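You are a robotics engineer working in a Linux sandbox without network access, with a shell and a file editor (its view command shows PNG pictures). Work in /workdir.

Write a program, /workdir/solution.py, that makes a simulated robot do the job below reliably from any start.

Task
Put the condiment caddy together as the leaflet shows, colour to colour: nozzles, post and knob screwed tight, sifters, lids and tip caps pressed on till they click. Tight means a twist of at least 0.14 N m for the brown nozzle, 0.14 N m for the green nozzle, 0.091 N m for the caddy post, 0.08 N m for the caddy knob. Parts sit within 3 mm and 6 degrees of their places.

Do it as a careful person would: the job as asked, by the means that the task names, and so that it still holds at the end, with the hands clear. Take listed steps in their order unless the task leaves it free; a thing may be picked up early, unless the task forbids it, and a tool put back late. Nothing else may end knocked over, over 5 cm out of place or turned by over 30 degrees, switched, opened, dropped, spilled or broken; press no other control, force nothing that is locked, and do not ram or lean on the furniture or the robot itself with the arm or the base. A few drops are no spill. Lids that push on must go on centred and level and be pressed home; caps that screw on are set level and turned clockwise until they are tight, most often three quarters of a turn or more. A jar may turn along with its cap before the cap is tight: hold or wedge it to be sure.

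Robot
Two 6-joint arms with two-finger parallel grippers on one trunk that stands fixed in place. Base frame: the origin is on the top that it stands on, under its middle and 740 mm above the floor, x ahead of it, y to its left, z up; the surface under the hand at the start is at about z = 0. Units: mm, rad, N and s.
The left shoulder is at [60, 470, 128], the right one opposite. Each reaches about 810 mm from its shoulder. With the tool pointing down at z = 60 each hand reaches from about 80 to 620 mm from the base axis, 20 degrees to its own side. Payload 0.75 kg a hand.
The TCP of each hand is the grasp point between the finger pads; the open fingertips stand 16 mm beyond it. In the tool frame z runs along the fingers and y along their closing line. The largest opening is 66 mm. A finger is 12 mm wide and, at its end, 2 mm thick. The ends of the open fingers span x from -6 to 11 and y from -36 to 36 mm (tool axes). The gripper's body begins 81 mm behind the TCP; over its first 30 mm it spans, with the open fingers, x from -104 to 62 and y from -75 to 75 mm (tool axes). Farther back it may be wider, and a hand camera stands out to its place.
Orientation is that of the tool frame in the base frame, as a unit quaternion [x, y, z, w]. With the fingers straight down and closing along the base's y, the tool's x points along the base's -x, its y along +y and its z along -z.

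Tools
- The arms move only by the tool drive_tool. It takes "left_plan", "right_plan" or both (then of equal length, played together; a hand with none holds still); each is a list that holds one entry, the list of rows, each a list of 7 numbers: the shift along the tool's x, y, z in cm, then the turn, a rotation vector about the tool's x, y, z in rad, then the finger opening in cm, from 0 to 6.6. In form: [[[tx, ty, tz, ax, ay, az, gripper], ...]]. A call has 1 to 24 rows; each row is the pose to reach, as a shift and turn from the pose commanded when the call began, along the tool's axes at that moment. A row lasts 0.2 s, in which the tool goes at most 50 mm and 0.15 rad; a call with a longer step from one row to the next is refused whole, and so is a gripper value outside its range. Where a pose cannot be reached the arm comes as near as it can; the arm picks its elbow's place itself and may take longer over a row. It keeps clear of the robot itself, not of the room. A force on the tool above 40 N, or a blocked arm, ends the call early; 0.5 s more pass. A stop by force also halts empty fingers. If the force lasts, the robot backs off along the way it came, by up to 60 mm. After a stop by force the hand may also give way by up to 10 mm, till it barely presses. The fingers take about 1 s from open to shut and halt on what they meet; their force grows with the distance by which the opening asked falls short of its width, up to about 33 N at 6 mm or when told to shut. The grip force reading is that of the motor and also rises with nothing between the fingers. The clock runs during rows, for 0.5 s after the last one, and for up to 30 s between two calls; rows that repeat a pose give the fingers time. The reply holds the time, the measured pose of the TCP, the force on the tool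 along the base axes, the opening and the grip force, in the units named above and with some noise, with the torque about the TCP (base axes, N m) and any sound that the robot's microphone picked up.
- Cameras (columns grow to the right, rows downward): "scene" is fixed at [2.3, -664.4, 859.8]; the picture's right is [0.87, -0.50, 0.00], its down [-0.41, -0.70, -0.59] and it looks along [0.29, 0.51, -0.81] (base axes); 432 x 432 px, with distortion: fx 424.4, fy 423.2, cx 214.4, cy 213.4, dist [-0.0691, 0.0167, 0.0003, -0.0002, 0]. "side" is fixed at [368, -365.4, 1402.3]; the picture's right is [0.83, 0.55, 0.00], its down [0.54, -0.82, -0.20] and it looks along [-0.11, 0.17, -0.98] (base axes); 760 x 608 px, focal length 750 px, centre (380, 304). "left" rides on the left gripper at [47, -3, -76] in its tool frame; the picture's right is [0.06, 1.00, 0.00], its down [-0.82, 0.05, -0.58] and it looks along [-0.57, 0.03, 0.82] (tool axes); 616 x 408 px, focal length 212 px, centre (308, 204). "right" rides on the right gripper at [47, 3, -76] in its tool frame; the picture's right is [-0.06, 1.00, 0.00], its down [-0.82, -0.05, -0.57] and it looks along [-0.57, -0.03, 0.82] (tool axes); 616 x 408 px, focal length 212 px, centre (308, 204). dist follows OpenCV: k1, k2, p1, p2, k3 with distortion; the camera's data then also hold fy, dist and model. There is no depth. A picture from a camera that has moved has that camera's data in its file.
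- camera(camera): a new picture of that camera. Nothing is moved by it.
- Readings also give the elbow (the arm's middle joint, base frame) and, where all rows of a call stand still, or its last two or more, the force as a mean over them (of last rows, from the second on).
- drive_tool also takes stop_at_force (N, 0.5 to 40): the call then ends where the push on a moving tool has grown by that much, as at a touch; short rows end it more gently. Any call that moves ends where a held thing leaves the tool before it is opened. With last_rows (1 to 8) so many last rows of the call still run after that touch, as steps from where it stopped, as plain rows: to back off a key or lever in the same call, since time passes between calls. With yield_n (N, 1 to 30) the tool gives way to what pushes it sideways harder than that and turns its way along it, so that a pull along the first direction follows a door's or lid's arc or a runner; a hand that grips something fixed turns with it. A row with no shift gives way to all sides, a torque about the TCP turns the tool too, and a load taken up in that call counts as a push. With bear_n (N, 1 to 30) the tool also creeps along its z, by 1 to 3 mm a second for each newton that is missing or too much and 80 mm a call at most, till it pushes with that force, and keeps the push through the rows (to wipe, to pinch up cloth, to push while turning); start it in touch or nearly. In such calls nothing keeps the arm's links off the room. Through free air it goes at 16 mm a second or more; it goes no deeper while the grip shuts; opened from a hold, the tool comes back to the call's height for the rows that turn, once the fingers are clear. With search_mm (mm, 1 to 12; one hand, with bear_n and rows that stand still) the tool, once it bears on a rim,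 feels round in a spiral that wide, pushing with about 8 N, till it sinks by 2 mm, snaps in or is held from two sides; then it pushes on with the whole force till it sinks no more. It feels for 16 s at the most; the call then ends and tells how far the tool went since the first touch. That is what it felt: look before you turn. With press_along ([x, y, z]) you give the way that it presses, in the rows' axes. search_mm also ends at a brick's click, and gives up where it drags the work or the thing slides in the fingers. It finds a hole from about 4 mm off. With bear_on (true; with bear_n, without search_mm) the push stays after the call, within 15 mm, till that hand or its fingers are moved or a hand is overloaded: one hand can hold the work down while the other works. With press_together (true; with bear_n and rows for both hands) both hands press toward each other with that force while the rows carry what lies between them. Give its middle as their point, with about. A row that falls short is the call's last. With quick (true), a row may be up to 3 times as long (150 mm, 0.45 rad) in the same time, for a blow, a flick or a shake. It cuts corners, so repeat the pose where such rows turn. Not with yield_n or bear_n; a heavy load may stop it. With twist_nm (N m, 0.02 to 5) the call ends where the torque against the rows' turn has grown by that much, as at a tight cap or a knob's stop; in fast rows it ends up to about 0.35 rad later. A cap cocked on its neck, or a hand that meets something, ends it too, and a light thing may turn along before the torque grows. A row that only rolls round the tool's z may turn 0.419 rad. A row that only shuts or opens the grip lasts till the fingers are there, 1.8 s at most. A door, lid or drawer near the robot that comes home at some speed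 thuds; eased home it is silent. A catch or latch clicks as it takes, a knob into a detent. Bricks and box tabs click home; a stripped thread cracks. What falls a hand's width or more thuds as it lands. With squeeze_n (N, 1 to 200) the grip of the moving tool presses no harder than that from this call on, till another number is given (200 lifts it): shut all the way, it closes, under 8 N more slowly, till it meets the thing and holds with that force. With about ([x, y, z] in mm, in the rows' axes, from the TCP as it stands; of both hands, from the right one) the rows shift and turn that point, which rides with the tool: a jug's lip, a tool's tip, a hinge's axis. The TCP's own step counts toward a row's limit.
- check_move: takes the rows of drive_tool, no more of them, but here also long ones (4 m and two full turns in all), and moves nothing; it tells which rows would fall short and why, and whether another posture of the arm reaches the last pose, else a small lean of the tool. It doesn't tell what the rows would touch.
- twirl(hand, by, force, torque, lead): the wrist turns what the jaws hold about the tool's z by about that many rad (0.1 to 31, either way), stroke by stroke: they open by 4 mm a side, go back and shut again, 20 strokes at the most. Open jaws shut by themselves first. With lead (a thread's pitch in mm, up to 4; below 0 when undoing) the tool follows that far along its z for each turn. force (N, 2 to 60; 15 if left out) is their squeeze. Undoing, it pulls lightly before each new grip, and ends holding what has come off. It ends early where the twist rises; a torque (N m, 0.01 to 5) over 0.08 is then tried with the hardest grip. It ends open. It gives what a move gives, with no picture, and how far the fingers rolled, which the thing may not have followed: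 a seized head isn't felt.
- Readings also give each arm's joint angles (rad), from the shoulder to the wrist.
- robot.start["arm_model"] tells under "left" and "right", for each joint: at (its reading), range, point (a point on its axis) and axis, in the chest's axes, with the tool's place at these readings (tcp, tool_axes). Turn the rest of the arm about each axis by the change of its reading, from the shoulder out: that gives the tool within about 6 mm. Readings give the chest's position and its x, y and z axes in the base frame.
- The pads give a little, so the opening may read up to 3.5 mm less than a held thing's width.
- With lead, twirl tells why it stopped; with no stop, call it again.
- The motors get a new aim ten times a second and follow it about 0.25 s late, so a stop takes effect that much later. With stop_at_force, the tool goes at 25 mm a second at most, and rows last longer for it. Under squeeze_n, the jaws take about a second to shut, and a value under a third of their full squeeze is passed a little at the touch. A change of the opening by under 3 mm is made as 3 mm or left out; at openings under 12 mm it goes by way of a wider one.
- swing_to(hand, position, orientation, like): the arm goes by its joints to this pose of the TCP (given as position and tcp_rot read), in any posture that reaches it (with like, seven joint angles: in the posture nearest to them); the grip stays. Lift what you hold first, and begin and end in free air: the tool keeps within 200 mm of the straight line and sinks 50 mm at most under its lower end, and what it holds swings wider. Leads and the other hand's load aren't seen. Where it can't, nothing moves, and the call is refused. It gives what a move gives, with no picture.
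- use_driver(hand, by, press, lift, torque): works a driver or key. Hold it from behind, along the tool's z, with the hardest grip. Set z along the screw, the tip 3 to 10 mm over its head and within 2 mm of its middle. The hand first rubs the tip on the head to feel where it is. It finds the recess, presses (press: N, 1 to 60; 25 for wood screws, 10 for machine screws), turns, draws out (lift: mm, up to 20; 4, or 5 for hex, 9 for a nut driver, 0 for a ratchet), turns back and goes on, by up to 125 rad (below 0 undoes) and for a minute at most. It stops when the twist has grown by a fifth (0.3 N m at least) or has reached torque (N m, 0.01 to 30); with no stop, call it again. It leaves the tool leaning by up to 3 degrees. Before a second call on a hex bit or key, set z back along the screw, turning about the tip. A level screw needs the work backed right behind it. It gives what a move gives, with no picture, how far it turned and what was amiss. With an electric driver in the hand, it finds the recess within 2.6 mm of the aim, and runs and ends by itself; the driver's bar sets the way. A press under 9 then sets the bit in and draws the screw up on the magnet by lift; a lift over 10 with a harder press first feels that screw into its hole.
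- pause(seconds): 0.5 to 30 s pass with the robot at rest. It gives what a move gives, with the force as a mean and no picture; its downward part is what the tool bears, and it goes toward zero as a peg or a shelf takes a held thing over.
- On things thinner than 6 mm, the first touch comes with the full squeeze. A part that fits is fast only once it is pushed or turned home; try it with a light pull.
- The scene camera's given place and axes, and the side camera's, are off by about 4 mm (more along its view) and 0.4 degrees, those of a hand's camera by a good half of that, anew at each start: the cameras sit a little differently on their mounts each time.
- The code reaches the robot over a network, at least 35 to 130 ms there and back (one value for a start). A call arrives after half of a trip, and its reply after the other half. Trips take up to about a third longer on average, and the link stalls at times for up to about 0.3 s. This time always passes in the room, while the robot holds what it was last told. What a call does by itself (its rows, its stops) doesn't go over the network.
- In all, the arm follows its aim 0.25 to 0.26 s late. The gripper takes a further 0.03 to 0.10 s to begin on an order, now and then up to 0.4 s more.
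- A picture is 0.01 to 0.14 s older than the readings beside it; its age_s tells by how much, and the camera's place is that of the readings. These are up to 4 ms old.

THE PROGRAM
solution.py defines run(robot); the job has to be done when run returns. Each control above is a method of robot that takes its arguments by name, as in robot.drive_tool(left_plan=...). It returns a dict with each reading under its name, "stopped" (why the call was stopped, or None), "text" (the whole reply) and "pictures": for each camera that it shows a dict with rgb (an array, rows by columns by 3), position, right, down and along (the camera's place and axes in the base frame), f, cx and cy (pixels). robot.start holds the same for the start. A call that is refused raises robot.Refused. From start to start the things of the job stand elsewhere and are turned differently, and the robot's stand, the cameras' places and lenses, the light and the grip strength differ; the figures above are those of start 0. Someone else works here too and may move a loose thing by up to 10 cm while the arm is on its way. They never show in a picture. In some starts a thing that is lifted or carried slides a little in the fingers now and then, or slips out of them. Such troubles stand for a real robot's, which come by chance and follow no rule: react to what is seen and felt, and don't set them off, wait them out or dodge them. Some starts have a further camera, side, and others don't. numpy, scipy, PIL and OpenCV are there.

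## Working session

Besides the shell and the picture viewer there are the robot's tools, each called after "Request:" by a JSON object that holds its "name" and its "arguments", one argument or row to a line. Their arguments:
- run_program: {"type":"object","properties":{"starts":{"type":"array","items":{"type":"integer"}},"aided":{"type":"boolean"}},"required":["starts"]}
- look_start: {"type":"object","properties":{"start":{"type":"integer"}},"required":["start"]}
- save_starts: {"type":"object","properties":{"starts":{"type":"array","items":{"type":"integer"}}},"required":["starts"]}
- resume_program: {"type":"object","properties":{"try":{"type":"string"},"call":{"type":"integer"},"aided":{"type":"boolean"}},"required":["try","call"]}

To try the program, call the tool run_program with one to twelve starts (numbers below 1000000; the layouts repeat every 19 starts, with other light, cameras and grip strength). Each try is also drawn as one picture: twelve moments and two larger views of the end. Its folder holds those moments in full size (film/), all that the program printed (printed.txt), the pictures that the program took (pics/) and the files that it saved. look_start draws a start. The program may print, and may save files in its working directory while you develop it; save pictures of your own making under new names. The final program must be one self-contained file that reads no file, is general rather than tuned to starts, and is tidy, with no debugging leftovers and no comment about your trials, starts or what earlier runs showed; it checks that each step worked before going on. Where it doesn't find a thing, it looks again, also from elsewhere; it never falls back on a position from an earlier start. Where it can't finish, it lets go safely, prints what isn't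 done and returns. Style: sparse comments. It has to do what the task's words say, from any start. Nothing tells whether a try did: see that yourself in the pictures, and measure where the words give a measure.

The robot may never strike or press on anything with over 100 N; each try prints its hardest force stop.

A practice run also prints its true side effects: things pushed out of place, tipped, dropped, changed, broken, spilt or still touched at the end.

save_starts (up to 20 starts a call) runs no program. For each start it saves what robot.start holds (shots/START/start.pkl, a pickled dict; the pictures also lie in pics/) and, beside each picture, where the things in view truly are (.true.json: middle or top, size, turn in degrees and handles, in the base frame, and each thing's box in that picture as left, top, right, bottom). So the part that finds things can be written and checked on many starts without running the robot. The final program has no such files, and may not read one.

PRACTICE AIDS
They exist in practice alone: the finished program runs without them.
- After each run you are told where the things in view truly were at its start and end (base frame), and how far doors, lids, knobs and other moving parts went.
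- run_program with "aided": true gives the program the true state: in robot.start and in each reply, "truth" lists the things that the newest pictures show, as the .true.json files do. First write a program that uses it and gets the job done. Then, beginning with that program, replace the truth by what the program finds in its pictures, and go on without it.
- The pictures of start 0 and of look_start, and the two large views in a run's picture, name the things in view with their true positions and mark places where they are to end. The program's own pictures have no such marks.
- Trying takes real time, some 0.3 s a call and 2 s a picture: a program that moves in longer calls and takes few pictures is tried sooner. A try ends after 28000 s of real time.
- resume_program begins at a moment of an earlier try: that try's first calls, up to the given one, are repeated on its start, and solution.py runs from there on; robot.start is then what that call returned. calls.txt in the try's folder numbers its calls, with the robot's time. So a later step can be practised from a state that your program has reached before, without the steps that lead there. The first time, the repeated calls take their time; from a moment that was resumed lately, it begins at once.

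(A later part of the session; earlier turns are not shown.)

```bash
cd /workdir; cat src/c_arm.py src/e_plan.py
```

```text
# ---------------------------------------------------------------- moving

FRICTION = np.array([5, 10, 9.5, 4, 3, 6]) / 1000
STIFFNESS = np.array([50, 260, 180, 40, 80, 8]) * 1000.0


class Arm:
    """One arm, moved by true poses; it makes up for the errors of its readings and for friction."""

    def __init__(self, robot, side):
        self.robot, self.side = robot, side
        self.sign = 1 if side == 'left' else -1
        self.shoulder = np.array([60.0, 470 * self.sign, 128])
        self.slot = slice(0, 18) if side == 'left' else slice(18, 36)
        self.errors = np.zeros(18)
        self.casts = []
        self.held = None
        self.opening = 66.0
        self.read(robot.start)
        p, R = forward(self.q)[:2]
        place, axes = camera_pose(robot.start['pictures'][side])
        self.mount = (place - self.shoulder - p) @ R, R.T @ axes
        self.aim = self.q.copy()
        # For each joint: the lead of the command over the reading at rest, and its half play.
        self.play = np.c_[np.zeros(6), FRICTION]
        self.doubt = np.array([np.diag([0.008 ** 2, (0.3 * d) ** 2]) for d in FRICTION])

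    def read(self, reply):
        self.reply = reply
        R = Rotation.from_quat(reply[self.side + '_tcp_rot']).as_matrix()
        self.q = inverse(np.array(reply[self.side + '_position']) - self.shoulder, R)
        self.width = reply[self.side + '_gripper_width']
        self.force = np.array(reply.get(self.side + '_mean force', reply[self.side + '_force']))
        self.torque = np.array(reply[self.side + '_wrist_torque'])

    def pose(self, q=None):
        p, R = forward((self.q if q is None else q) + self.errors[:6])[:2]
        base = rot(self.errors[9:12])
        return self.shoulder + self.errors[6:9] + base @ p, base @ R

    def joints(self, q):
        axes, places = forward(q + self.errors[:6])[2:]
        base = rot(self.errors[9:12])
        return axes @ base.T, self.shoulder + self.errors[6:9] + places @ base.T

    def camera_in_tool(self):
        return self.mount[0] + self.errors[12:15], rot(self.errors[15:]) @ self.mount[1]

    def finger_outlines(self):
        return [(FINGER + [0, self.width / 2, 0]) * [1, sign, 1] for sign in (-1, 1)]

    def solve(self, p, R):
        """The readings at which the tool truly has a pose."""
        base = rot(self.errors[9:12])
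        return inverse((p - self.shoulder - self.errors[6:9]) @ base, base.T @ R) - self.errors[:6]

    def reaches(self, q, slack=0.0):
        """Whether readings lie within the joints' ranges, and clear of a straight elbow or wrist."""
        bend, wrist = q[2] + min(self.errors[2], 0), q[4] + min(self.errors[4], 0)
        inside = np.minimum(q - RANGES[0], RANGES[1] - q).min()
        return bool(min(inside - 0.05, (bend - 0.42) / 3, wrist - 0.25) > -slack)

    def nearest(self, p, R):
        """A pose's place, drawn toward the shoulder or away from it till the arm reaches it."""
        out = (p - self.shoulder) * [1, 1, 0]
        for shift in np.arange(0, 200, 4.0) * np.sign(300 - norm(out)):
            if self.reaches(self.solve(p + shift * unit(out), R)):
                return p + shift * unit(out)
        return None

    def route(self, poses, speed=30.0, start=None):
        """Readings along straight lines through poses, a row apart."""
        p0, R0 = start or self.pose()
        q0 = self.solve(p0, R0)
        out = []
        for p, R in poses:
            q = self.solve(p, R)
            # The roll is split off so that the wrist goes the way that its range allows.
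            roll = q[5] - q0[5] - (q[0] - q0[0])
            rest = rotvec(R @ (R0 @ rot(UP * roll)).T)
            count = int(max(norm(p - p0) / speed, (abs(roll) + norm(rest)) / 0.125, abs(q - q0)[:3].max() / 0.15)) + 1
            for t in np.arange(1, count + 1) / count:
                out.append(self.solve(p0 + t * (p - p0), rot(t * rest) @ R0 @ rot(UP * t * roll)))
            p0, R0, q0 = p, R, q
        return np.array(out)

    def send(self, aims, **options):
        """Commands a list of joint aims, in as few calls as the rows' limits allow."""
        poses = [forward(self.aim)[:2]]
        steps = []
        for last, aim in zip([self.aim] + list(aims), aims):
            p, R = forward(aim)[:2]
            turn = max(norm(rotvec(R.T @ poses[-1][1])), abs(aim - last)[5] - abs(aim - last)[0])
            count = int(max(norm(p - poses[-1][0]) / 47, turn / (0.143 if (aim - last)[:5].any() else 0.41))) + 1
            steps += [last + (aim - last) * (k + 1) / count for k in range(count)]
            poses += [forward(q)[:2] for q in steps[-count:]]
        for first in range(0, len(steps), 24):
            p0, R0 = poses[first]
            rows = [[*((p - p0) @ R0 / 10).tolist(), *rotvec(R0.T @ R).tolist(), self.opening / 10]
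                    for p, R in poses[first + 1:first + 25]]
            self.read(self.robot.drive_tool(**{self.side + '_plan': [rows]}, **options))
            self.aim = steps[first + len(rows) - 1]
            if self.reply['stopped']:
                self.rebase()
                return False
        return True

    def rebase(self):
        """The commanded pose is not known exactly after a stop."""
        self.aim = self.q + self.play[:, 0]
        self.doubt[:, 0, 0] += 0.008 ** 2

    def leads(self, route):
        """Aims for a route, each joint led through its play; and the way that each joint went last."""
        aim, last, ways, aims = self.aim, self.q, np.zeros(6), []
        for q in route:
            moving = abs(q - last) > [0.0008, 0.0008, 0.001, 0.0015, 0.0015, 0.004]
            ways = np.where(moving, np.sign(q - last), ways)
            aim = np.where(moving, q + self.play[:, 0] + ways * self.play[:, 1], aim)
            last = np.where(moving, q, last)
            aims.append(aim)
        return aims, ways

    def learn(self, before, ways):
        """Learns each joint's play from where it came to rest in free air."""
        travel = abs(self.q - before)
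        for i in np.flatnonzero(ways):
            self.doubt[i] += np.diag([(0.004 * travel.max()) ** 2 + 0.0003 ** 2, 0.0001 ** 2])
            h = np.array([1, ways[i]])
            k = self.doubt[i] @ h / (h @ self.doubt[i] @ h + 0.0015 ** 2)
            self.play[i] += k * (self.aim[i] - self.q[i] - h @ self.play[i])
            self.doubt[i] -= np.outer(k, h @ self.doubt[i])
        self.play[:, 1] = np.clip(self.play[:, 1], 0.3 * FRICTION, 3 * FRICTION)

    def move(self, poses, speed=30.0, within=None):
        """Goes through poses in free air, and corrects the last one till it is within some mm."""
        p, R = poses[-1]
        for _ in range(5):
            route = self.route(poses, speed)
            if len(route) > 1 and abs(route[-1] - route[-2]).max() > 0.02:
                route = np.insert(route, -1, 0.8 * route[-1] + 0.2 * route[-2], 0)
            before = self.q
            aims, ways = self.leads(route)
            if not self.send(aims):
                raise Trouble(f'the {self.side} arm was stopped: {self.reply["stopped"]}')
            self.learn(before, ways)
            at, turned = self.pose()
            if within is None or (norm(at - p) < within and norm(rotvec(turned.T @ R)) < 0.012 * within):
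                return
            poses = [(p, R)]

    def springs(self, force):
        """The lead of the joints' aims with which the tool pushes with a force."""
        axes, places = self.joints(self.q)
        return np.cross(axes, self.pose()[0] - places) @ force / STIFFNESS

    def grip(self, opening, **options):
        self.opening = float(np.clip(opening, 0, 66))
        self.send([self.aim] * 2, **options)

    def snap(self):
        pic = Picture(self, self.robot.camera(camera=self.side)['pictures'][self.side])
        self.q = pic.q
        return pic


# ---------------------------------------------------------------- keeping clear

# The hand as balls (x, y, z, radius) in the tool frame; a finger's y counts from its pad.
FINGER_BALLS = np.array([
    (0.5, 1.3, 14.5, 1.8), (4, 1.3, 14.5, 1.8), (7.5, 1.3, 14.5, 1.8), (-1, 3, 8, 3), (3.5, 3, 8, 3), (8, 3, 8, 3),
    (-3, 5, 0, 4.8), (2.5, 5, 0, 4.8), (8, 5, 0, 4.8), (-5, 8.5, -12, 7.5), (7, 8.5, -12, 7.5), (-8, 12.5, -24, 10),
    (7, 12.5, -24, 10), (-11, 15, -38, 12), (11, 15, -38, 12), (-15, 17, -52, 13), (19, 17, -52, 13),
    (-7, 17, -68, 14), (8, 17, -68, 14)])
BODY_BALLS = np.array(
    [(x, y, -92, 17) for x in (-6, 6) for y in np.linspace(-64, 64, 7)]
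    + [(x, y, z, 21) for x, z in ((-92, -115), (-70, -122)) for y in (-10, 10)]
    + [(-22, 0, -100, 17), (22, 0, -100, 17), (52, 0, -87, 15), (-46, 0, -125, 17), (0, 0, -140, 38), (0, 0, -195, 45)])


def hand_balls(opening):
    finger = FINGER_BALLS + [0, opening / 2, 0, 0]
    return np.vstack([finger, finger * [1, -1, 1, 1], BODY_BALLS])


def thing_balls(thing, p, R):
    """Balls that fill a thing at a pose."""
    r = min(thing.radius / 2, 6)
    ring = (thing.radius - r) * heading(np.arange(8) * TURN / 8)
    X = np.vstack([ring + z * UP for z in np.linspace(r, thing.height - r, int(thing.height / 22) + 2)])
    return np.c_[p + X @ R.T, np.full(len(X), r)]


class Room:
    """What stands about, as upright tubes (x, y, outer radius, inner radius, top)."""

    def __init__(self, world, skip=()):
        self.world = world
        tubes = [(0, 0, 60, -99, 900)] + [(60, y, r, -999, top) for y in (-470, 470) for r, top in ((125, 30), (60, 190))]
        self.trays = [t for t in world.things if t.kind == 'tray']
        for thing in world.things:
            if thing in skip or thing.hand or not thing.pieces:
                continue
            if thing.R[2, 2] < 0.95:
                ends = thing.p + np.outer(np.linspace(0.25, 0.75, int(thing.height / 30) + 2) * thing.height, thing.R[:, 2])
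                tubes += [(x, y, 1.15 * thing.radius, -99, z + thing.radius) for x, y, z in ends]
                continue
            for shape, at, _ in thing.pieces:
                inner = shape[-1, 0] if len(thing.pieces) > 1 and shape[-1, 0] else -999
                for (r0, z0), (r1, z1) in zip(shape, shape[1:]):
                    if z1 > z0:
                        x, y, z = thing.p + thing.R @ (at + z1 * UP)
                        tubes.append((x, y, max(r0, r1), inner, z))
        self.tubes = np.array(tubes, float)
        # The leaflet leans back from behind the trays.
        self.back = max([t.p[0] + abs(t.R[0, :2]) @ TRAY_HALF for t in self.trays], default=470) + 15

    def gaps(self, X):
        """Distances from points to the nearest thing that stands up from the floor."""
        x, y, outer, inner, top = self.tubes.T
        rho = np.hypot(X[..., :1] - x, X[..., 1:2] - y)
        sides = [(np.maximum(rho - outer, inner - rho), X[..., 2:] - top)]
        sides += [(abs(tray_distance((X - t.p) @ t.R)[..., None] + 2.5) - 2.5, X[..., 2:] - TRAY_RIM) for t in self.trays]
        out = (self.back + 0.5 * X[..., 2] - X[..., 0]) * 0.89
        for a, b in sides:
            out = np.minimum(out, (np.hypot(np.maximum(a, 0), np.maximum(b, 0)) + np.minimum(np.maximum(a, b), 0)).min(-1))
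        return out

    def clearance(self, balls, poses):
        """The least gap of balls that ride with the tool, for each of some poses."""
        X = np.array([p + balls[:, :3] @ R.T for p, R in poses])
        low = X[..., 2] - balls[:, 3] - floor_at(self.world, X)
        return np.minimum(self.gaps(X) - balls[:, 3], np.where(balls[:, 3] < 6.5, 12, 1) * low).min(1)


def line(a, b, R, step=8.0):
    return [(a + t * (b - a), R) for t in np.linspace(0, 1, int(norm(b - a) / step) + 2)]


def travel(world, arm, p, R, within=None):
    """Takes the tool to a pose over whatever stands in the way."""
    room = Room(world)
    balls = hand_balls(max(arm.opening, arm.width))
    if arm.held:
        balls = np.vstack([balls, thing_balls(arm.held, arm.held.p, arm.held.R)])
    p0, R0 = arm.pose()
    ends = room.clearance(balls, [(p0, R0), (p, R)])
    ways = [[]]
    for z in np.arange(max(p0[2], p[2]), 340, 25):
        a, b = (arm.nearest(np.array([*at[:2], z]), turned) for at, turned in ((p0, R0), (p, R)))
        if a is not None and b is not None:
            ways.append([(a, R0), (b, R)])
            out = ((a + b) / 2 - arm.shoulder) * [1, 1, 0]
            middle = tool(np.arctan2(out[1], out[0]))
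            ways += [[(a, R0), (arm.shoulder * [1, 1, 0] + r * unit(out) + z * UP, middle), (b, R)] for r in (330,)]
    best = None
    for via in ways:
        poses = via + [(p, R)]
        route = arm.route(poses, 14)
        if abs(np.diff(route, axis=0)).max(initial=0) > 0.5 or not all(arm.reaches(q, 0.04) for q in route[:-1]):
            continue
        along = [arm.pose(q) for q in route]
        at = np.array([pose[0] for pose in along])
        # Near the ends no more room can be asked for than there is.
        wanted = np.minimum(16, np.minimum(ends[0] - 1.5 + norm(at - p0) / 8, ends[1] - 1.5 + norm(at - p) / 8))
        spare = (room.clearance(balls, along) - wanted).min()
        if best is None or spare > best[0] + 1:
            best = spare, poses
        if spare >= 0:
            break
    if best is None or best[0] < -12:
        raise Trouble(f'no clear way for the {arm.side} arm')
    arm.move(best[1], 28 if arm.held else 38, within)
```

```bash
cd /workdir; cat src/d_find.py src/f_job.py
```

```text
# ---------------------------------------------------------------- finding

def ground(x0, x1, y0, y1, z, step):
    x, y = np.meshgrid(np.arange(x0, x1, step), np.arange(y0, y1, step), indexing='ij')
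    return np.dstack([x, y, 0 * x + z])


def band(distance, lo, hi):
    inside = (distance >= lo) & (distance <= hi)
    return inside / inside.sum()


def correlate(image, kernel):
    return cv2.filter2D(image.astype(np.float32), -1, kernel.astype(np.float32), borderType=cv2.BORDER_CONSTANT)


def find_caddy(world, pic, caddy):
    """Finds the caddy by its coloured rings, even if the camera's pose is far off."""
    grid = ground(60, 600, -400, 400, 30, 2.0)
    uv = pic.project(grid)
    rgb, shown = sample(pic.plain, uv), pic.shows(uv)
    r = norm(ground(-44, 45, -44, 45, 0, 2.0))
    rings = [i for i, name in enumerate(RINGS) if name not in ('brown', 'grey')]
    maps = []
    for i in rings:
        like = likeness(rgb, RINGS[i]) * shown
        maps.append(np.max([correlate(like, band(r, 21 * k, 26 * k) - band(r, 0, 11 * k) - band(r, 33 * k, 38 * k))
                            for k in (0.87, 1, 1.13)], 0))
    wide = [cv2.dilate(np.clip(m, 0, 0.6), np.ones((7, 7))) + m / 20 for m in maps]
    best = (0,)
    for yaw in np.arange(0, TURN, 0.08):
        for k in (0.87, 1, 1.13):
            cells = (k * RING_CENTRES[rings] @ rot(UP * yaw).T / 2)[:, :2].round().astype(int)
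            total = sum(np.roll(m, -c, (0, 1)) for m, c in zip(wide, cells))
            if total.max() > best[0]:
                best = total.max(), yaw, np.array(np.unravel_index(total.argmax(), total.shape)), cells
    if best[0] < 1.6:
        return False
    _, yaw, middle, cells = best
    marks = []
    for i, m, (a, b) in zip(rings, maps, np.maximum(middle + cells - 5, 0)):
        window = m[a:a + 11, b:b + 11]
        if window.size and window.max() > 0.3:
            marks.append((RING_CENTRES[i] + 30 * UP, uv[a:a + 11, b:b + 11].reshape(-1, 2)[window.argmax()]))
    if len(marks) < 3:
        return False
    saved = world.save()
    known = caddy in world.things
    if known:
        world.stir(caddy, spread(1e-3, 1e-3, 1e-5))
    else:
        world.put(caddy, grid[tuple(middle)] * [1, 1, 0], rot(UP * yaw), spread(60, 0.05, 3e-4, 0.3))
    world.begin(pic)
    for noise in (12, 5, 2):
        J, miss = [], []
        for local, seen in marks:
            X = caddy.p + caddy.R @ local
            J.append(np.transpose(pic.project(X + EYE) - pic.project(X)) @ carry(X - caddy.p)[:3] / noise)
            miss.append((seen - pic.project(X)) / noise)
        J = np.vstack(J)
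        world.update(pic, world.gain(pic, caddy, caddy.p), J.T @ J, J.T @ np.concatenate(miss))
    if (world.track(pic, caddy) or 0) > 0.55:
        return True
    world.restore(saved)
    return False


def find_trays(world, pics):
    """The poses of up to two trays: white oblongs on a top that isn't white."""
    grid = ground(-100, 760, -800, 800, 9, 4.0)
    total, seen = 0, 0
    for pic in pics:
        uv = pic.project(grid)
        shown = pic.shows(uv) & (norm(grid - pic.pose()[0]) < 640)
        total = total + shown * (2 * likeness(sample(pic.plain, uv), 'white') - 1)
        seen = seen + shown
    white = total / np.maximum(seen, 1)
    yaws = np.arange(-TURN / 4, TURN / 4, TURN / 72)
    scores = []
    for yaw in yaws:
        d = tray_distance(ground(-208, 209, -208, 209, 0, 4.0) @ rot(UP * yaw))
        scores.append(correlate(white, (band(d, -14, 0) - band(d, 0, 14) + band(d, -999, 0)) / 3))
    scores, out = np.array(scores), []
    while len(out) < 2 and scores.max() > 0.42:
        k, i, j = np.unravel_index(scores.argmax(), scores.shape)
        out.append((grid[i, j] * [1, 1, 0], rot(UP * yaws[k])))
        scores[:, norm(grid - grid[i, j]) < 2 * TRAY_HALF[0]] = 0
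    return out


def tray_distance(local):
    """Signed distance to a tray's outline, for points in its frame."""
    d = abs(local[..., :2]) - TRAY_HALF + TRAY_CORNER
    return norm(np.maximum(d, 0)) + np.minimum(d.max(-1), 0) - TRAY_CORNER


def floor_at(world, X):
    """The height of what a loose thing would lie on."""
    z = np.zeros(X.shape[:-1])
    for thing in world.things:
        if thing.kind == 'tray':
            z = np.where(tray_distance((X - thing.p) @ thing.R) < 0, TRAY_FLOOR, z)
        elif thing.kind == 'caddy':
            z = np.where(norm((X - thing.p)[..., :2]) < thing.radius, DECK, z)
    return z


def unexplained(world, pic, colour):
    """A picture's likeness to a colour, and where it shows neither fingers nor a known part."""
    free = pic.free.copy()
    e = heading(np.arange(20) * TURN / 20)
    eye, axes = pic.pose()
    for thing in world.things:
        p, R = thing.pose()
        for shape, at, tint in thing.pieces:
            if (thing.kind != 'caddy' or tint == colour or tint == 'steel') and (p - eye) @ axes[:, 2] > 10:
                circles = [pic.project(p + (at + (r + 0.7) * e + z * UP) @ R.T).clip(-3000, 3000) for r, z in shape if r > 0]
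                for pair in zip(circles, circles[1:]):
                    cv2.fillConvexPoly(free, cv2.convexHull(np.vstack(pair).round().astype(np.int32)), 0)
    return likeness(pic.plain, colour), free


def postures(thing, fallen):
    """The ways in which a thing may rest: its axes and its middle's height."""
    out = [(EYE, thing.height / 2)]
    if thing.kind in ('tip cap', 'shaker', 'cruet', 'post') and (fallen or thing.kind == 'tip cap'):
        count = 12 if thing.kind == 'tip cap' else 24
        out += [(rot(UP * a) @ rot([0, TURN / 4, 0]), thing.radius) for a in np.arange(count) * TURN / count]
    return out


def outline_scores(pics, maps, thing, R, middles):
    """How well a thing's outline parts its colour from other colours, at many places."""
    total, count = np.zeros(len(middles)), np.zeros(len(middles))
    blocks = np.unique((middles[:, :2] // 48).astype(int), axis=0, return_inverse=True)[1].ravel()
    for block in range(blocks.max() + 1):
        mine = blocks == block
        feet = middles[mine] - R[:, 2] * thing.height / 2
        for pic, (like, free) in zip(pics, maps):
            if not pic.shows(pic.project(middles[mine])).any():
                continue
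            eye = (pic.pose()[0] - feet.mean(0)) @ R
            X, T, N, outline, _ = thing.edges(eye, thing.extent / 4)
            across = unit(np.cross(T, X - eye))
            across *= np.sign((across * N).sum(1))[:, None]
            far = X + 3 * across
            keep = outline & ~cuts(thing.pieces[0][0], far + 300 * unit(far - eye), eye)
            inner, outer = (pic.project(feet[:, None] + (X + k * across)[keep] @ R.T) for k in (-2.5, 3))
            known, beside = (sample(free, uv, cv2.INTER_NEAREST) for uv in (inner, outer))
            weight = 1 / (keep.sum() + 1)
            contrast = np.minimum(norm(sample(pic.plain, inner) - sample(pic.plain, outer)) / 0.25, 1)
            inside = sample(like, inner)
            step = inside * contrast if thing.colour in ('steel', 'wood') else inside - sample(like, outer)
            total[mine] += weight * (known * np.where(beside, (step + inside * contrast) / 2, 0.4 * inside)).sum(1)
            count[mine] += weight * known.sum(1)
    return total / (count + 0.5)


def holes(pics, thing, p, R):
    """How spotted the top of a thing is."""
    X = p + (np.vstack([r * heading(np.arange(24) * TURN / 24) for r in (4, 7, 9, 11)]) + thing.height * UP) @ R.T
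    marks = []
    for pic in pics:
        uv = pic.project(X)
        if pic.shows(uv).all():
            value = sample(pic.plain, uv).max(1)
            marks.append(1 - np.percentile(value, 6) / np.percentile(value, 60))
    return np.median(marks) if marks else 0.15


def candidates(world, pics, thing, grid, fallen=False):
    """Where a thing may be, as (score, p, R), the best first."""
    maps = [unexplained(world, pic, thing.colour) for pic in pics]
    peaks, kept = [], {}
    for R, lift in postures(thing, fallen):
        if lift not in kept:
            middles = grid + lift * UP
            core = 0.6 * min(thing.radius, lift) * np.vstack([EYE, -EYE[:2]])
            total, count = 0, 0.3
            for pic, (like, free) in zip(pics, maps):
                uv = pic.project(middles[:, None] + core)
                known = sample(free, uv, cv2.INTER_NEAREST)
                total, count = total + (known * sample(like, uv)).mean(1), count + known.mean(1)
            kept[lift] = middles[total / count > (0.2 if thing.colour == 'steel' else 0.4)]
        middles = kept[lift]
        scores = outline_scores(pics, maps, thing, R, middles) if len(middles) else np.zeros(1)
        for _ in range(3):
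            i = scores.argmax()
            if scores[i] > 0.15:
                peaks.append((scores[i], middles[i] - R[:, 2] * thing.height / 2, R))
                scores[norm(middles - middles[i]) < thing.radius] = 0
    peaks.sort(key=lambda peak: -peak[0])
    out = []
    for score, p, R in peaks[:3 if len(kept) == 1 else 7]:
        if score < 0.6 * peaks[0][0]:
            break
        prior = spread(2.0, 0.4, 0.002, 0.15 if R[2, 2] < 0.5 else 1e-4)
        fits = [fit for fit in (world.fit(pic, thing, p, R, prior) for pic in pics) if fit]
        quality = sum(fit[0] * fit[1] for fit in fits) / (sum(fit[1] for fit in fits) + 10)
        score = 0.6 * quality + 0.4 * score
        if thing.kind in ('lid', 'sifter'):
            spotted = np.clip((holes(pics, thing, p, R) - 0.08) / 0.14, 0, 1)
            score -= 0.25 * (spotted if thing.kind == 'lid' else 1 - spotted)
        out.append((score, p, R))
    return sorted(out, key=lambda c: -c[0])


# ---------------------------------------------------------------- the job

SHAKERS = ('yellow', 'red', 'grey', 'blue')
CRUETS = ('green', 'brown')


class Job:
    def __init__(self, robot):
        self.robot = robot
        self.arms = [Arm(robot, 'left'), Arm(robot, 'right')]
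        self.world = World(self.arms)
        self.caddy = Thing('caddy', 'wood')
        # The tall ones come first: they are found first, and hide others.
        kinds = [('cruet', CRUETS), ('shaker', SHAKERS), ('nozzle', CRUETS), ('knob', ['wood']), ('sifter', SHAKERS),
                 ('lid', SHAKERS), ('tip cap', CRUETS), ('post', ['steel'])]
        self.parts = {(kind, colour): Thing(kind, colour) for kind, colours in kinds for colour in colours}

    def glance(self, arm, p, yaw):
        arm.move([(arm.nearest(np.array(p, float), tool(yaw)), tool(yaw))], 40)
        return arm.snap()

    def fit_fingers(self, pic):
        fingers = Thing('fingers', None, np.zeros(3))
        fingers.hand = pic.arm
        self.world.track(pic, fingers)
        pic.mask()

    def survey(self):
        """Finds the caddy and the trays, and learns the arms' errors from them."""
        world, first = self.world, []
        for arm in self.arms:
            for x, y, yaw in ((285, 165, 0), (330, 150, 0), (220, 180, 0), (300, 260, -0.5), (290, 140, 0.4)):
                pic = self.glance(arm, (x, arm.sign * y, 290), arm.sign * yaw)
                self.fit_fingers(pic)
                if find_caddy(world, pic, self.caddy):
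                    first.append(pic)
                    break
            else:
                raise Trouble('the caddy was not found')
        for p, R in find_trays(world, first):
            world.put(Thing('tray', 'white'), p, R, spread(8, 0.05, 3e-4, 0.04))
        pics = list(first)
        for pic in first:
            world.observe(pic)
        for arm in self.arms:
            trays = [t.p for t in world.things if t.kind == 'tray' and arm.sign * (t.p - self.caddy.p)[1] > 0]
            middle = trays[0] if trays else self.caddy.p + [0, arm.sign * 275, 0]
            for dx, dy, yaw in ((45, -45, 0), (20, 55, 0.9), (-20, 20, -0.9), (-75, 15, 0)):
                pics.append(self.glance(arm, middle + [dx, arm.sign * dy, 255], arm.sign * yaw))
                world.observe(pics[-1])
        # Once more, now that the filter is linearised near the truth.
        for arm in self.arms:
            world.forget(arm.slot, world.ARM)
        for thing in world.things:
            world.forget(thing.slot, spread(20, 0.05, 3e-4, 0.03))
        for pic in first:
            self.fit_fingers(pic)
        for pic in pics:
            world.observe(pic)
        return pics

    def find_parts(self, pics):
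        world = self.world
        grid = ground(100, 600, -700, 700, 0, 3.0).reshape(-1, 3)
        grid[:, 2] = floor_at(world, grid)
        grid = grid[grid[:, 2] == TRAY_FLOOR]
        for part in self.parts.values():
            found = candidates(world, pics, part, grid)
            if found and found[0][0] > 0.36:
                _, p, R = found[0]
                world.put(part, p, R, spread(2.5, 0.3, 0.003, 0.15 if R[2, 2] < 0.5 else 1e-4))
        for pic in pics:
            world.observe(pic)
```

```bash
cd /workdir; cat ex.py dj.py dv.py; cat solution.py
```

```text
from dj import *
def pick(J,a,t,zc,d,xo=2.5,extra_open=14,rad=None):
    W=J.world; op=2*(rad or t.radius)+extra_open; a.opening=op
    def best():
        room=Room(W,[t]); out=[]
        for yaw in np.arange(-12,12)*TURN/24:
            R=tool(yaw); p=t.p+zc*UP-R@[xo,0,d]
            if a.reaches(a.solve(p,R)): out.append((min(room.clearance(hand_balls(op),line(p,p+70*UP,R)).min(),12)-abs(yaw),yaw,p,R))
        return max(out,key=lambda o:o[0])
    s,yaw,p,R=best(); print('pick',t.name,s,yaw)
    travel(W,a,a.nearest(p+(50+max(0,t.height-zc-10))*UP,R),R); shot(J,a,t.name+' hover')
    p=t.p+zc*UP-R@[xo,0,d]
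    a.move([(p+(t.height-zc+12)*UP,R)],within=1); shot(J,a,t.name+' low'); p=t.p+zc*UP-R@[xo,0,d]; a.move([(p,R)],10,within=.8); state(a,'down'); print(p)
    a.grip(0); state(a,'shut')
    p,R=a.pose(); W.put(t,(t.p-p)@R*[1,0,1],R.T@t.R,spread(1.,.7,.02),a); a.held=t; print(t.p,t.R[:,2])
    a.move([(a.nearest(p+40*UP,R),R)],15); shot(J,a,t.name+' held'); print('in hand',t.p,np.degrees(t.R[:2,2]))
class Goal:
    def __init__(s,J,a,t,base,off,q6=None):
        s.J,s.a,s.t,s.base,s.off=J,a,t,base,off
        room=Room(J.world,[base]); out=[]
        for yaw in np.arange(-12,12)*TURN/24:
            s.yaw=yaw; p,R=s(0); q=a.solve(p,R)
            if a.reaches(q): out.append((min(room.clearance(hand_balls(2*t.radius+12),line(p,p+70*UP,R)).min(),12)-(abs(yaw) if q6 is None else abs(q[5]-q6)),yaw))
        sc,s.yaw=max(out); print('place',sc,s.yaw)
    def __call__(s,h=0):
        t,base=s.t,s.base
        R=tool(s.yaw); R=between(R@t.R[:,2],base.R[:,2])@R
        return base.p+base.R@(s.off+h*UP)-R@t.p,R
    def st(s,tag):
        a=s.a; p,R=a.pose()
        print(f'{tag:8s} t{a.reply["t"]} off',(s.t.pose()[0]-s.base.p-s.base.R@s.off).round(1),'tilt',np.degrees(s.t.pose()[1][:2,2]).round(1),'F',a.force.round(1),'T',a.torque,'w',a.width,'q6 %.2f lag %.3f'%(a.q[5],a.aim[5]-a.q[5]),*extra(a.reply))
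def over(g,gap):
    J,a,t=g.J,g.a,g.t; p,R=g(gap+40)
    travel(J.world,a,a.nearest(p,R),R); shot(J,a,t.name+' over')
    a.move([g(gap+5)],within=.6); shot(J,a,t.name+' near'); print('in hand',t.p,np.degrees(t.R[:2,2]))
    a.move([g(gap+4)],within=.6); g.st('near'); save(J,t.name+' near')
def lower(g,hs):
    a=g.a
    for h in hs:
        aims,ways=a.leads(a.route([g(h)],2)); a.send(aims+aims[-1:]*2); g.st(f'h {h}')
        if a.force[2]>6: break
def press(g,forces):
    a=g.a; aim=a.aim
    for F in forces:
        a.send([aim+a.springs(-F*UP)]*3); g.st(f'F {F}')
def let_go(g,cov=spread(1.5,1.5,.02)):
    J,a,t,base=g.J,g.a,g.t,g.base; W=J.world
    shot(J,a,t.name+' pressed')
    a.send([a.q+a.play[:,0]]*2); g.st('eased')
    p,R=t.pose(); a.grip(a.width+10); a.held=None; W.mount(t,base,(p-base.p)@base.R,cov); W.stir(J.caddy,spread(1,.01,1e-4,.01))
    p,R=a.pose(); a.move([(a.nearest(p+55*UP,R),R)],15); shot(J,a,t.name+' left')
    print('RESULT',(t.p-base.p)@base.R-g.off,np.degrees(t.R[:2,2]),'caddy',J.caddy.p)
    save(J,t.name+' done')
def fixup(J):
    W=J.world
    for t in W.things:
        if t.kind in PROFILES and t.kind!='caddy':
            t.pieces=[(PROFILES[t.kind],np.zeros(3),t.colour)]; t.radius,t.height=PROFILES[t.kind].max(0); t.extent=np.hypot(t.radius,t.height/2)
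def regrip(g,q6=-2.7):
    a,t=g.a,g.t; w=a.width
    a.send([a.q+a.play[:,0]]*2); p,R=t.pose(); a.grip(w+9)
    t.hand=None; t.p,t.R=p,R
    q=a.q.copy(); q[5]=q6; P0,R0=a.pose(q); R0=between(R0[:,2],-UP)@R0; P0=np.array([*(g.base.p+g.base.R@g.off)[:2],P0[2]])
    aim=a.aim.copy(); aim[5]=q6; a.send([aim]); a.move([(P0,R0)],within=.5)
    a.grip(0); P0,R0=a.pose(); t.hand=a; t.p,t.R=(p-P0)@R0,R0.T@R; g.st('regrip')
def stroke(g,F,step=.42,stop=.04,n=13,tag=''):
    a=g.a; aim=a.q+a.play[:,0]+a.springs(-F*UP); aim[5]=a.aim[5]
    for k in range(1,n):
        a.send([aim+np.eye(6)[5]*step*k]*2); g.st(f'roll {k}')
        if a.aim[5]-a.q[5]>stop or a.q[5]>2.6: break
    shot(g.J,a,g.t.name+tag+' rolled')
def tol(g,gap,depth,offs,F=6):
    a=g.a; off0=g.off.copy(); q0=a.q[5]
    for k,o in enumerate(offs):
        g.off=off0+o*heading(np.array(2.1*k))
        a.move([g(gap+3)],8,within=.5)
        aims,ways=a.leads(a.route([g(depth-F/2.5)],1.5)); a.send(aims[:24]+aims[-1:]*2); o_=g.off; g.off=off0; g.st(f'o {o}'); print('    aimed',(g.base.R@(o_-off0)).round(1))
        p,R=a.pose(); a.move([(p+(gap+4-depth)*UP,R)],6)
# dev harness: logging, checkpoints
from dv import *
from dev0 import Log
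import pickle, os, traceback
class Count(Log):
    def __init__(s,robot):
        super().__init__(robot); s.n=0
    def _put(s,name,kw,rep):
        s.__dict__['n']=s.__dict__.get('n',-1)+1; super()._put(name,kw,rep)
def save(J,name):
    r=J.robot; J.robot=None
    for a in J.arms: a.robot=None
    pickle.dump(J,open(name+'.ck','wb')); J.robot=r
    for a in J.arms: a.robot=r
    print('checkpoint',name,'call',r.n)
def load(path,robot):
    J=pickle.load(open(path,'rb')); J.robot=robot
    for a in J.arms: a.robot=robot
    return J
def extra(rep):
    return [l for l in rep['text'].split('\n') if not l.startswith(('left_','right_','chest','t:','left joints','right joints'))]
def state(a,tag=''):
    p,R=a.pose(); print(f'{tag:14s} t{a.reply["t"]}',p.round(1),'tilt',(np.degrees(R[:2,2])).round(1),'F',a.force.round(1),'T',a.torque,'w',a.width,a.reply[a.side+'_gripper_force'],*extra(a.reply))
def shot(J,a,name,sc=2):
    pic=a.snap(); Q=J.world.observe(pic); cv2.imwrite(name+'.png',overlay(J.world,pic,sc))
    print('  seen',name,{t.name:round(float(q),2) for t,q in Q.items() if q is not None})
    return pic,Q
# offline helpers
import numpy as np, cv2, types, time, sys
import core
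from core import *
from dev0 import read_log, dec
from mont import mont
np.set_printoptions(suppress=True,precision=2,linewidth=200)
def overlay(world,pic,sc=2,things=None):
    im=cv2.resize((np.clip(pic.plain*200,0,255)).astype(np.uint8)[...,::-1],None,fx=sc,fy=sc,interpolation=cv2.INTER_CUBIC)
    c=cv2.findContours(cv2.resize(1-pic.free,None,fx=sc,fy=sc,interpolation=cv2.INTER_NEAREST),cv2.RETR_LIST,cv2.CHAIN_APPROX_SIMPLE)[0]
    cv2.drawContours(im,c,-1,(0,160,255),1)
    for t in things or world.things:
        if t.hand not in (None,pic.arm): continue
        p,R=world.pose_in(pic,t)
        e=Edges(pic,t,p,R,[o for o in world.things if o is not t and o.pieces],np.zeros((6,6)))
        if e.count<10: continue
        m=e.match(np.zeros(6),.9).max(1)
        for u,k in zip(e.uv,m): cv2.circle(im,tuple(((u+.5)*sc*16-8).astype(int)),14,(255,0,255) if k>.4 else (255,255,0),-1,cv2.LINE_AA,4)
    return im
def truth(rep):
    out={}
    for t in rep.get('truth') or []:
        w=t['name'].split(); n='caddy' if 'caddy' in w and len(w)==2 and w[1]=='caddy' else w[0]+' '+('tip cap' if w[-1]=='cap' else w[-1])
        out[n]=t
    return out
def offline(run):
    L=read_log(run); st=dict(L[0][2]); st['pictures']={k:dec(v) for k,v in st['pictures'].items()}
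    robot=types.SimpleNamespace(start=st); arms={s:Arm(robot,s) for s in('left','right')}
    return L,arms,World(list(arms.values()))
import sys; sys.path.insert(0,'/workdir')
from ex import *
def run(robot):
    robot=Count(robot); J=load('/workdir/runs/018_start0/knob near.ck',robot); W=J.world; L,R=J.arms; P=J.parts; fixup(J); a=R
    t=P['knob','wood']; g=Goal(J,R,t,P['post','steel'],155*UP,-2.7)
    tol(g,13,6.7,[0,1,1,1.5,1.5,2,2,2.5,3,3,4])
```

```bash
cd /workdir; cat dev0.py mont.py; cat t10.py t14.py; ls runs; ls shots | head -30; ls start0 start0/pics; cat shots/0/pics/000_side.true.json | head -c 3500
```

```text
import os, sys, time, pickle
import numpy as np, cv2
from scipy.spatial.transform import Rotation as Rot

def tool(yaw=0.0, pitch=0.0):
    R0 = np.diag([-1.0, 1.0, -1.0])
    return Rot.from_euler('z', yaw).as_matrix() @ Rot.from_euler('y', -pitch).as_matrix() @ R0

class Log:
    def __init__(s, robot):
        s._r = robot; s.start = robot.start; s.Refused = robot.Refused
        s._f = open('log.pkl', 'wb'); s._put('start', {}, robot.start)
    def _put(s, name, kw, rep):
        rep = dict(rep)
        rep['pictures'] = {c: {**p, 'rgb': cv2.imencode('.png', p['rgb'])[1]} for c, p in rep.get('pictures', {}).items()}
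        pickle.dump((name, kw, rep), s._f); s._f.flush()
    def __getattr__(s, name):
        def f(**kw):
            rep = getattr(s._r, name)(**kw); s._put(name, kw, rep); return rep
        return f

def read_log(path):
    out = []
    with open(path if path.endswith('.pkl') else path + '/log.pkl', 'rb') as f:
        while True:
            try: e = pickle.load(f)
            except EOFError: break
            out.append(e)
    return out
def dec(p):
    return {**p, 'rgb': cv2.imdecode(p['rgb'], 1)} if p['rgb'].ndim < 3 else p

class Arm:
    def __init__(s, robot, side):
        s.r, s.side = robot, side
        s.p = np.array(robot.start[side + '_position'], float)
        s.R = Rot.from_quat(robot.start[side + '_tcp_rot']).as_matrix()
        s.g = 6.6
    def go(s, p, R=None, g=None, still=2, **kw):
        if g is not None: s.g = g
        if R is None: R = s.R
        p = np.array(p, float)
        d = s.R.T @ (p - s.p); w = Rot.from_matrix(s.R.T @ R).as_rotvec()
        n = int(max(np.linalg.norm(d) / 35, np.linalg.norm(w) / 0.14)) + 1
        rows = [[*(d * k / n / 10), *(w * k / n), s.g] for k in range(1, n + 1)]
        rows = (rows + [rows[-1]] * still)[:24]
        rep = s.r.drive_tool(**{s.side + '_plan': [[[float(x) for x in r] for r in rows]]}, **kw)
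        s.p, s.R = p, R
        Rm = Rot.from_quat(rep[s.side + '_tcp_rot']).as_matrix()
        print('go', s.side, p.round(1), 'err', (np.array(rep[s.side + '_position']) - p).round(1), np.degrees(Rot.from_matrix(Rm @ R.T).as_rotvec()).round(2), rep['stopped'], rep['t'], rep[s.side + '_force'], rep[s.side + '_gripper_width'])
        return rep
    def snap(s):
        return s.r.camera(camera=s.side)
import sys, cv2, numpy as np
def mont(ims, out, cols=2, scale=1.0, labels=None):
    ims=[cv2.imread(m) if isinstance(m,str) else m for m in ims]
    ims=[cv2.resize(np.ascontiguousarray(m),None,fx=scale,fy=scale,interpolation=cv2.INTER_CUBIC if scale>1 else cv2.INTER_AREA) for m in ims]
    h=max(m.shape[0] for m in ims); w=max(m.shape[1] for m in ims)
    rows=(len(ims)+cols-1)//cols
    o=np.zeros((rows*h,cols*w,3),np.uint8)
    for i,m in enumerate(ims):
        r,c=divmod(i,cols); o[r*h:r*h+m.shape[0],c*w:c*w+m.shape[1]]=m
        if labels: cv2.putText(o,str(labels[i]),(c*w+4,r*h+16),0,0.55,(0,255,255),1,cv2.LINE_AA)
    cv2.imwrite(out,o)
if __name__=='__main__':
    out,cols,scale=sys.argv[1],int(sys.argv[2]),float(sys.argv[3])
    mont(sys.argv[4:],out,cols,scale,[a.split('/')[-1] for a in sys.argv[4:]])
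from dv import *
import pickle
COL=('yellow','red','grey','blue'); C2=('green','brown')
def parts(): return [Thing('cruet',c) for c in C2]+[Thing('shaker',c) for c in COL]+[Thing('post','steel')]+[Thing('nozzle',c) for c in C2]+[Thing('knob','wood')]+[Thing(k,c) for k in('sifter','lid') for c in COL]+[Thing('tip cap',c) for c in C2]
for run in sys.argv[1:]:
    L,arms,W=offline(run); pics=[]; T=truth(L[0][2])
    for name,kw,rep in L[1:]:
        T.update(truth(rep))
        if name=='camera': pics.append(Picture(arms[kw['camera']],dec(rep['pictures'][kw['camera']])))
    t0=time.time(); caddy=Thing('caddy','wood')
    def fingers():
      for pic in pics[:2]:
        f=Thing('fingers',None,np.zeros(3)); f.hand=pic.arm; W.track(pic,f)
    fingers()
    for pic in pics[:2]: ok=find_caddy(W,pic,caddy)
    tr=find_trays(W,pics[:2])
    for p,R in tr: W.put(Thing('tray','white'),p,R,spread(8,.05,3e-4,.04))
    for k in range(2):
        if k:
            for a in W.arms: W.forget(a.slot,W.ARM)
            for t in W.things: W.forget(t.slot,spread(20,.05,3e-4,.03))
            fingers()
        Q=[[q and round(float(q),2) for q in W.observe(pic).values()] for pic in pics]
    print(run,Q)
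    c=np.array(T['caddy']['centre'])*[1,1,0]; Rw=rot(UP*np.radians(T['caddy']['yaw']))@caddy.R.T
    use=[pics[i] for i in (0,1,6,7,8,9,10,11)]
    grid=ground(100,600,-650,650,0,3.).reshape(-1,3); grid[:,2]=floor_at(W,grid); grid=grid[grid[:,2]==4]
    for th in parts():
        cs=candidates(W,use,th,grid)
        s=f'{th.name:14s}'
        for sc,p,R in cs[:3]: s+=f' | {sc:.2f} {(p+R[:,2]*th.height/2).round()} {"lying %d"%np.degrees(np.arctan2(R[1,2],R[0,2])) if R[2,2]<.5 else ""}'+(f' h{holes(use,th,p,R):.2f}' if th.kind in('lid','sifter') else '')
        if cs:
            W.put(th,*cs[0][1:],spread(2.5,.3,.003,.15 if cs[0][2][2,2]<.5 else 1e-4))
            if th.name in T: s+='  ERR %.1f'%norm((Rw@(th.middle()-caddy.p)+c-T[th.name]['centre'])[:2])
        print(s,round(time.time()-t0))
    for pic in pics: W.observe(pic)
    print({t.name:(Rw@(t.middle()-caddy.p)+c-T[t.name]['centre']).round(1).tolist() for t in W.things if t.name in T},round(time.time()-t0))
    mont([overlay(W,p,3)[:660,360:1400] for p in use[2:6]]+[cv2.resize(np.clip(p.plain*200,0,255).astype(np.uint8)[:220,120:467,::-1],None,fx=3,fy=3,interpolation=cv2.INTER_CUBIC) for p in (use[2],use[4])],'v/a.png',2)
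from dj import *
from t13 import warp
import t13
J=t13.J; arms=t13.arms
J0=pickle.load(open('runs/008_start0/survey.ck','rb'))
allp=[]
for run in ('008_start0','009_start0','016_start0','018_start0'):
    L=read_log('runs/'+run)
    for i,(name,kw,rep) in enumerate(L):
        for a in J.arms:
            if a.side+'_gripper_width' in rep: a.width=rep[a.side+'_gripper_width']
        if name=='camera': p=Picture(arms[kw['camera']],dec(rep['pictures'][kw['camera']])); p.n=(int(run[:3]),i); allp.append(p)
def strips(key,ok,n=2,p=None,h=None,sc=7):
    t=J0.parts[key]; p=J.parts[key].p if p is None else p; h=h or t.height; out=[]
    for pic in allp:
        if not ok(pic.n): continue
        eye=pic.pose()[0]; d=norm((p-eye)[:2]); el=np.arctan2(eye[2]-p[2]-h*.7,d)
        X=p+np.array([[0,0,0],[0,0,h],[0,0,h/2]]); X=np.vstack([X+s*t.radius*np.cross(unit((p-eye)*[1,1,0]),UP) for s in(-1,0,1)])
        vis=pic.shows(pic.project(X)).mean()
        if vis>.65: out.append((np.hypot(d,eye[2]-p[2]-h/2)/np.cos(el)**2/vis**2,pic))
    out.sort(key=lambda o:o[0]); ims=[]
    for _,pic in out[:n]:
        im=warp(pic,p,sc,25,p[2]-6,p[2]+h+10)[0]
        eye=pic.pose()[0]; dd=unit((p-eye)*[1,1,0]); s=np.cross(dd,UP)
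        tt=Thing(*key,p=p); e=Edges(pic,tt,p,EYE,[],np.zeros((6,6)))
        X=tt.edges(eye-p,3)[0]+p; X=X[~cuts(tt.pieces[0][0],X-p+.3*unit(eye-X),eye-p)]
        k=((p-eye)@dd)/((X-eye)@dd); Y=eye+(X-eye)*k[:,None]
        for u,z in zip((Y-p)@s,Y[:,2]): cv2.circle(im,(int((u+25)*sc),int((p[2]+h+10-z)*sc)),1,(255,255,0),-1)
        ims.append(im); print(key,pic.n,norm((p-eye)[:2]).round(),eye[2].round())
    return ims
if __name__=='__main__':
    A=strips(('cruet','green'),lambda n:1,2)+strips(('cruet','brown'),lambda n:n<(8,183),1,J0.parts['cruet','brown'].p)+strips(('shaker','red'),lambda n:1,2)
    mont(A,'v/a.png',5)
    B=strips(('nozzle','green'),lambda n:1,2)+strips(('sifter','blue'),lambda n:1,2)+strips(('sifter','grey'),lambda n:1,1)+strips(('lid','red'),lambda n:1,2)+strips(('lid','blue'),lambda n:1,1)+strips(('knob','wood'),lambda n:n<(18,25),1)+strips(('tip cap','brown'),lambda n:n<(16,3),1)
    mont(B,'v/b.png',5)
    mont([np.vstack([cv2.imread('v/a.png'),cv2.imread('v/b.png')])],'v/a.png',1)
002_start0
003_start0
004_start0
005_start1
005_start12
005_start15
005_start17
005_start7
005_start9
006_start0
007_start0
008_start0
009_start0
010_start0
011_start0
012_start0
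013_start0
014_start0
015_start0
016_start0
017_start0
018_start0
019_start0
020_start0
021_start0
0
1
10
11
12
13
14
15
16
17
18
2
3
4
5
6
7
8
9
start0:
pics

start0/pics:
000_left.json
000_left.png
000_right.json
000_right.png
000_scene.json
000_scene.png
000_side.json
000_side.png
{"time_s": 0.0, "things": [{"name": "condiment caddy", "centre": [364.0, -138.0, 16.0], "size": [184.0, 184.0, 32.0], "yaw": -100.0, "tilt": 0, "foot_top_z": [0.0, 32.0], "box": [395, 311, 494, 401]}, {"name": "blue salt shaker", "centre": [424.0, 240.0, 38.0], "size": [42.0, 42.0, 68.0], "yaw": -102.0, "tilt": 0, "foot_top_z": [4.0, 72.0], "box": [564, 197, 585, 217]}, {"name": "grey pepper shaker", "centre": [424.0, -380.0, 38.0], "size": [42.0, 42.0, 68.0], "yaw": -78.0, "tilt": 0, "foot_top_z": [4.0, 72.0], "box": [389, 469, 414, 495]}, {"name": "brown soy sauce cruet", "centre": [424.0, -450.0, 59.0], "size": [42.0, 42.0, 110.0], "yaw": -114.0, "tilt": 0, "foot_top_z": [4.0, 114.0], "box": [367, 503, 392, 531]}, {"name": "red chilli shaker", "centre": [415.0, 171.0, 38.0], "size": [42.0, 42.0, 68.0], "yaw": -122.0, "tilt": 0, "foot_top_z": [4.0, 72.0], "box": [542, 214, 571, 244]}, {"name": "yellow garlic shaker", "centre": [350.0, -520.0, 38.0], "size": [42.0, 42.0, 68.0], "yaw": -78.0, "tilt": 0, "foot_top_z": [4.0, 72.0], "box": [309, 513, 335, 541]}, {"name": "green vinegar cruet", "centre": [380.0, 89.0, 59.0], "size": [42.0, 42.0, 110.0], "yaw": 111.0, "tilt": 0, "foot_top_z": [4.0, 114.0], "box": [504, 235, 535, 269]}, {"name": "blue sifter", "centre": [284.0, -396.0, 11.0], "size": [41.0, 41.0, 14.0], "yaw": 34.0, "tilt": 0, "foot_top_z": [4.0, 18.0], "box": [320, 434, 343, 457]}, {"name": "blue shaker lid", "centre": [265.0, 101.0, 14.0], "size": [43.0, 43.0, 20.0], "yaw": -26.0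, "tilt": 0, "foot_top_z": [4.0, 24.0], "box": [456, 208, 479, 232]}, {"name": "grey sifter", "centre": [276.0, 170.0, 11.0], "size": [41.0, 41.0, 14.0], "yaw": 90.0, "tilt": 0, "foot_top_z": [4.0, 18.0], "box": [480, 185, 501, 206]}, {"name": "grey shaker lid", "centre": [346.0, -293.0, 14.0], "size": [43.0, 43.0, 20.0], "yaw": 167.0, "tilt": 0, "foot_top_z": [4.0, 24.0], "box": [379, 404, 403, 428]}, {"name": "brown nozzle", "centre": [276.0, 30.0, 22.0], "size": [34.0, 34.0, 35.0], "yaw": 90.0, "tilt": 0, "foot_top_z": [4.0, 39.0], "box": [443, 244, 462, 263]}, {"name": "brown tip cap", "centre": [276.0, -450.0, 17.0], "size": [19.0, 19.0, 25.0], "yaw": 90.0, "tilt": 0, "foot_top_z": [4.0, 29.0], "box": [305, 463, 316, 474]}, {"name": "red sifter", "centre": [350.0, -450.0, 11.0], "size": [41.0, 41.0, 14.0], "yaw": 90.0, "tilt": 0, "foot_top_z": [4.0, 18.0], "box": [333, 479, 357, 503]}, {"name": "red shaker lid", "centre": [267.0, -317.0, 14.0], "size": [43.0, 43.0, 20.0], "yaw": 165.0, "tilt": 0, "foot_top_z": [4.0, 24.0], "box": [336, 391, 359, 415]}, {"name": "yellow sifter", "centre": [360.0, 17.0, 11.0], "size": [41.0, 41.0, 14.0], "yaw": 141.0, "tilt": 0, "foot_top_z": [4.0, 18.0], "box": [480, 273, 497, 294]}]}
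```

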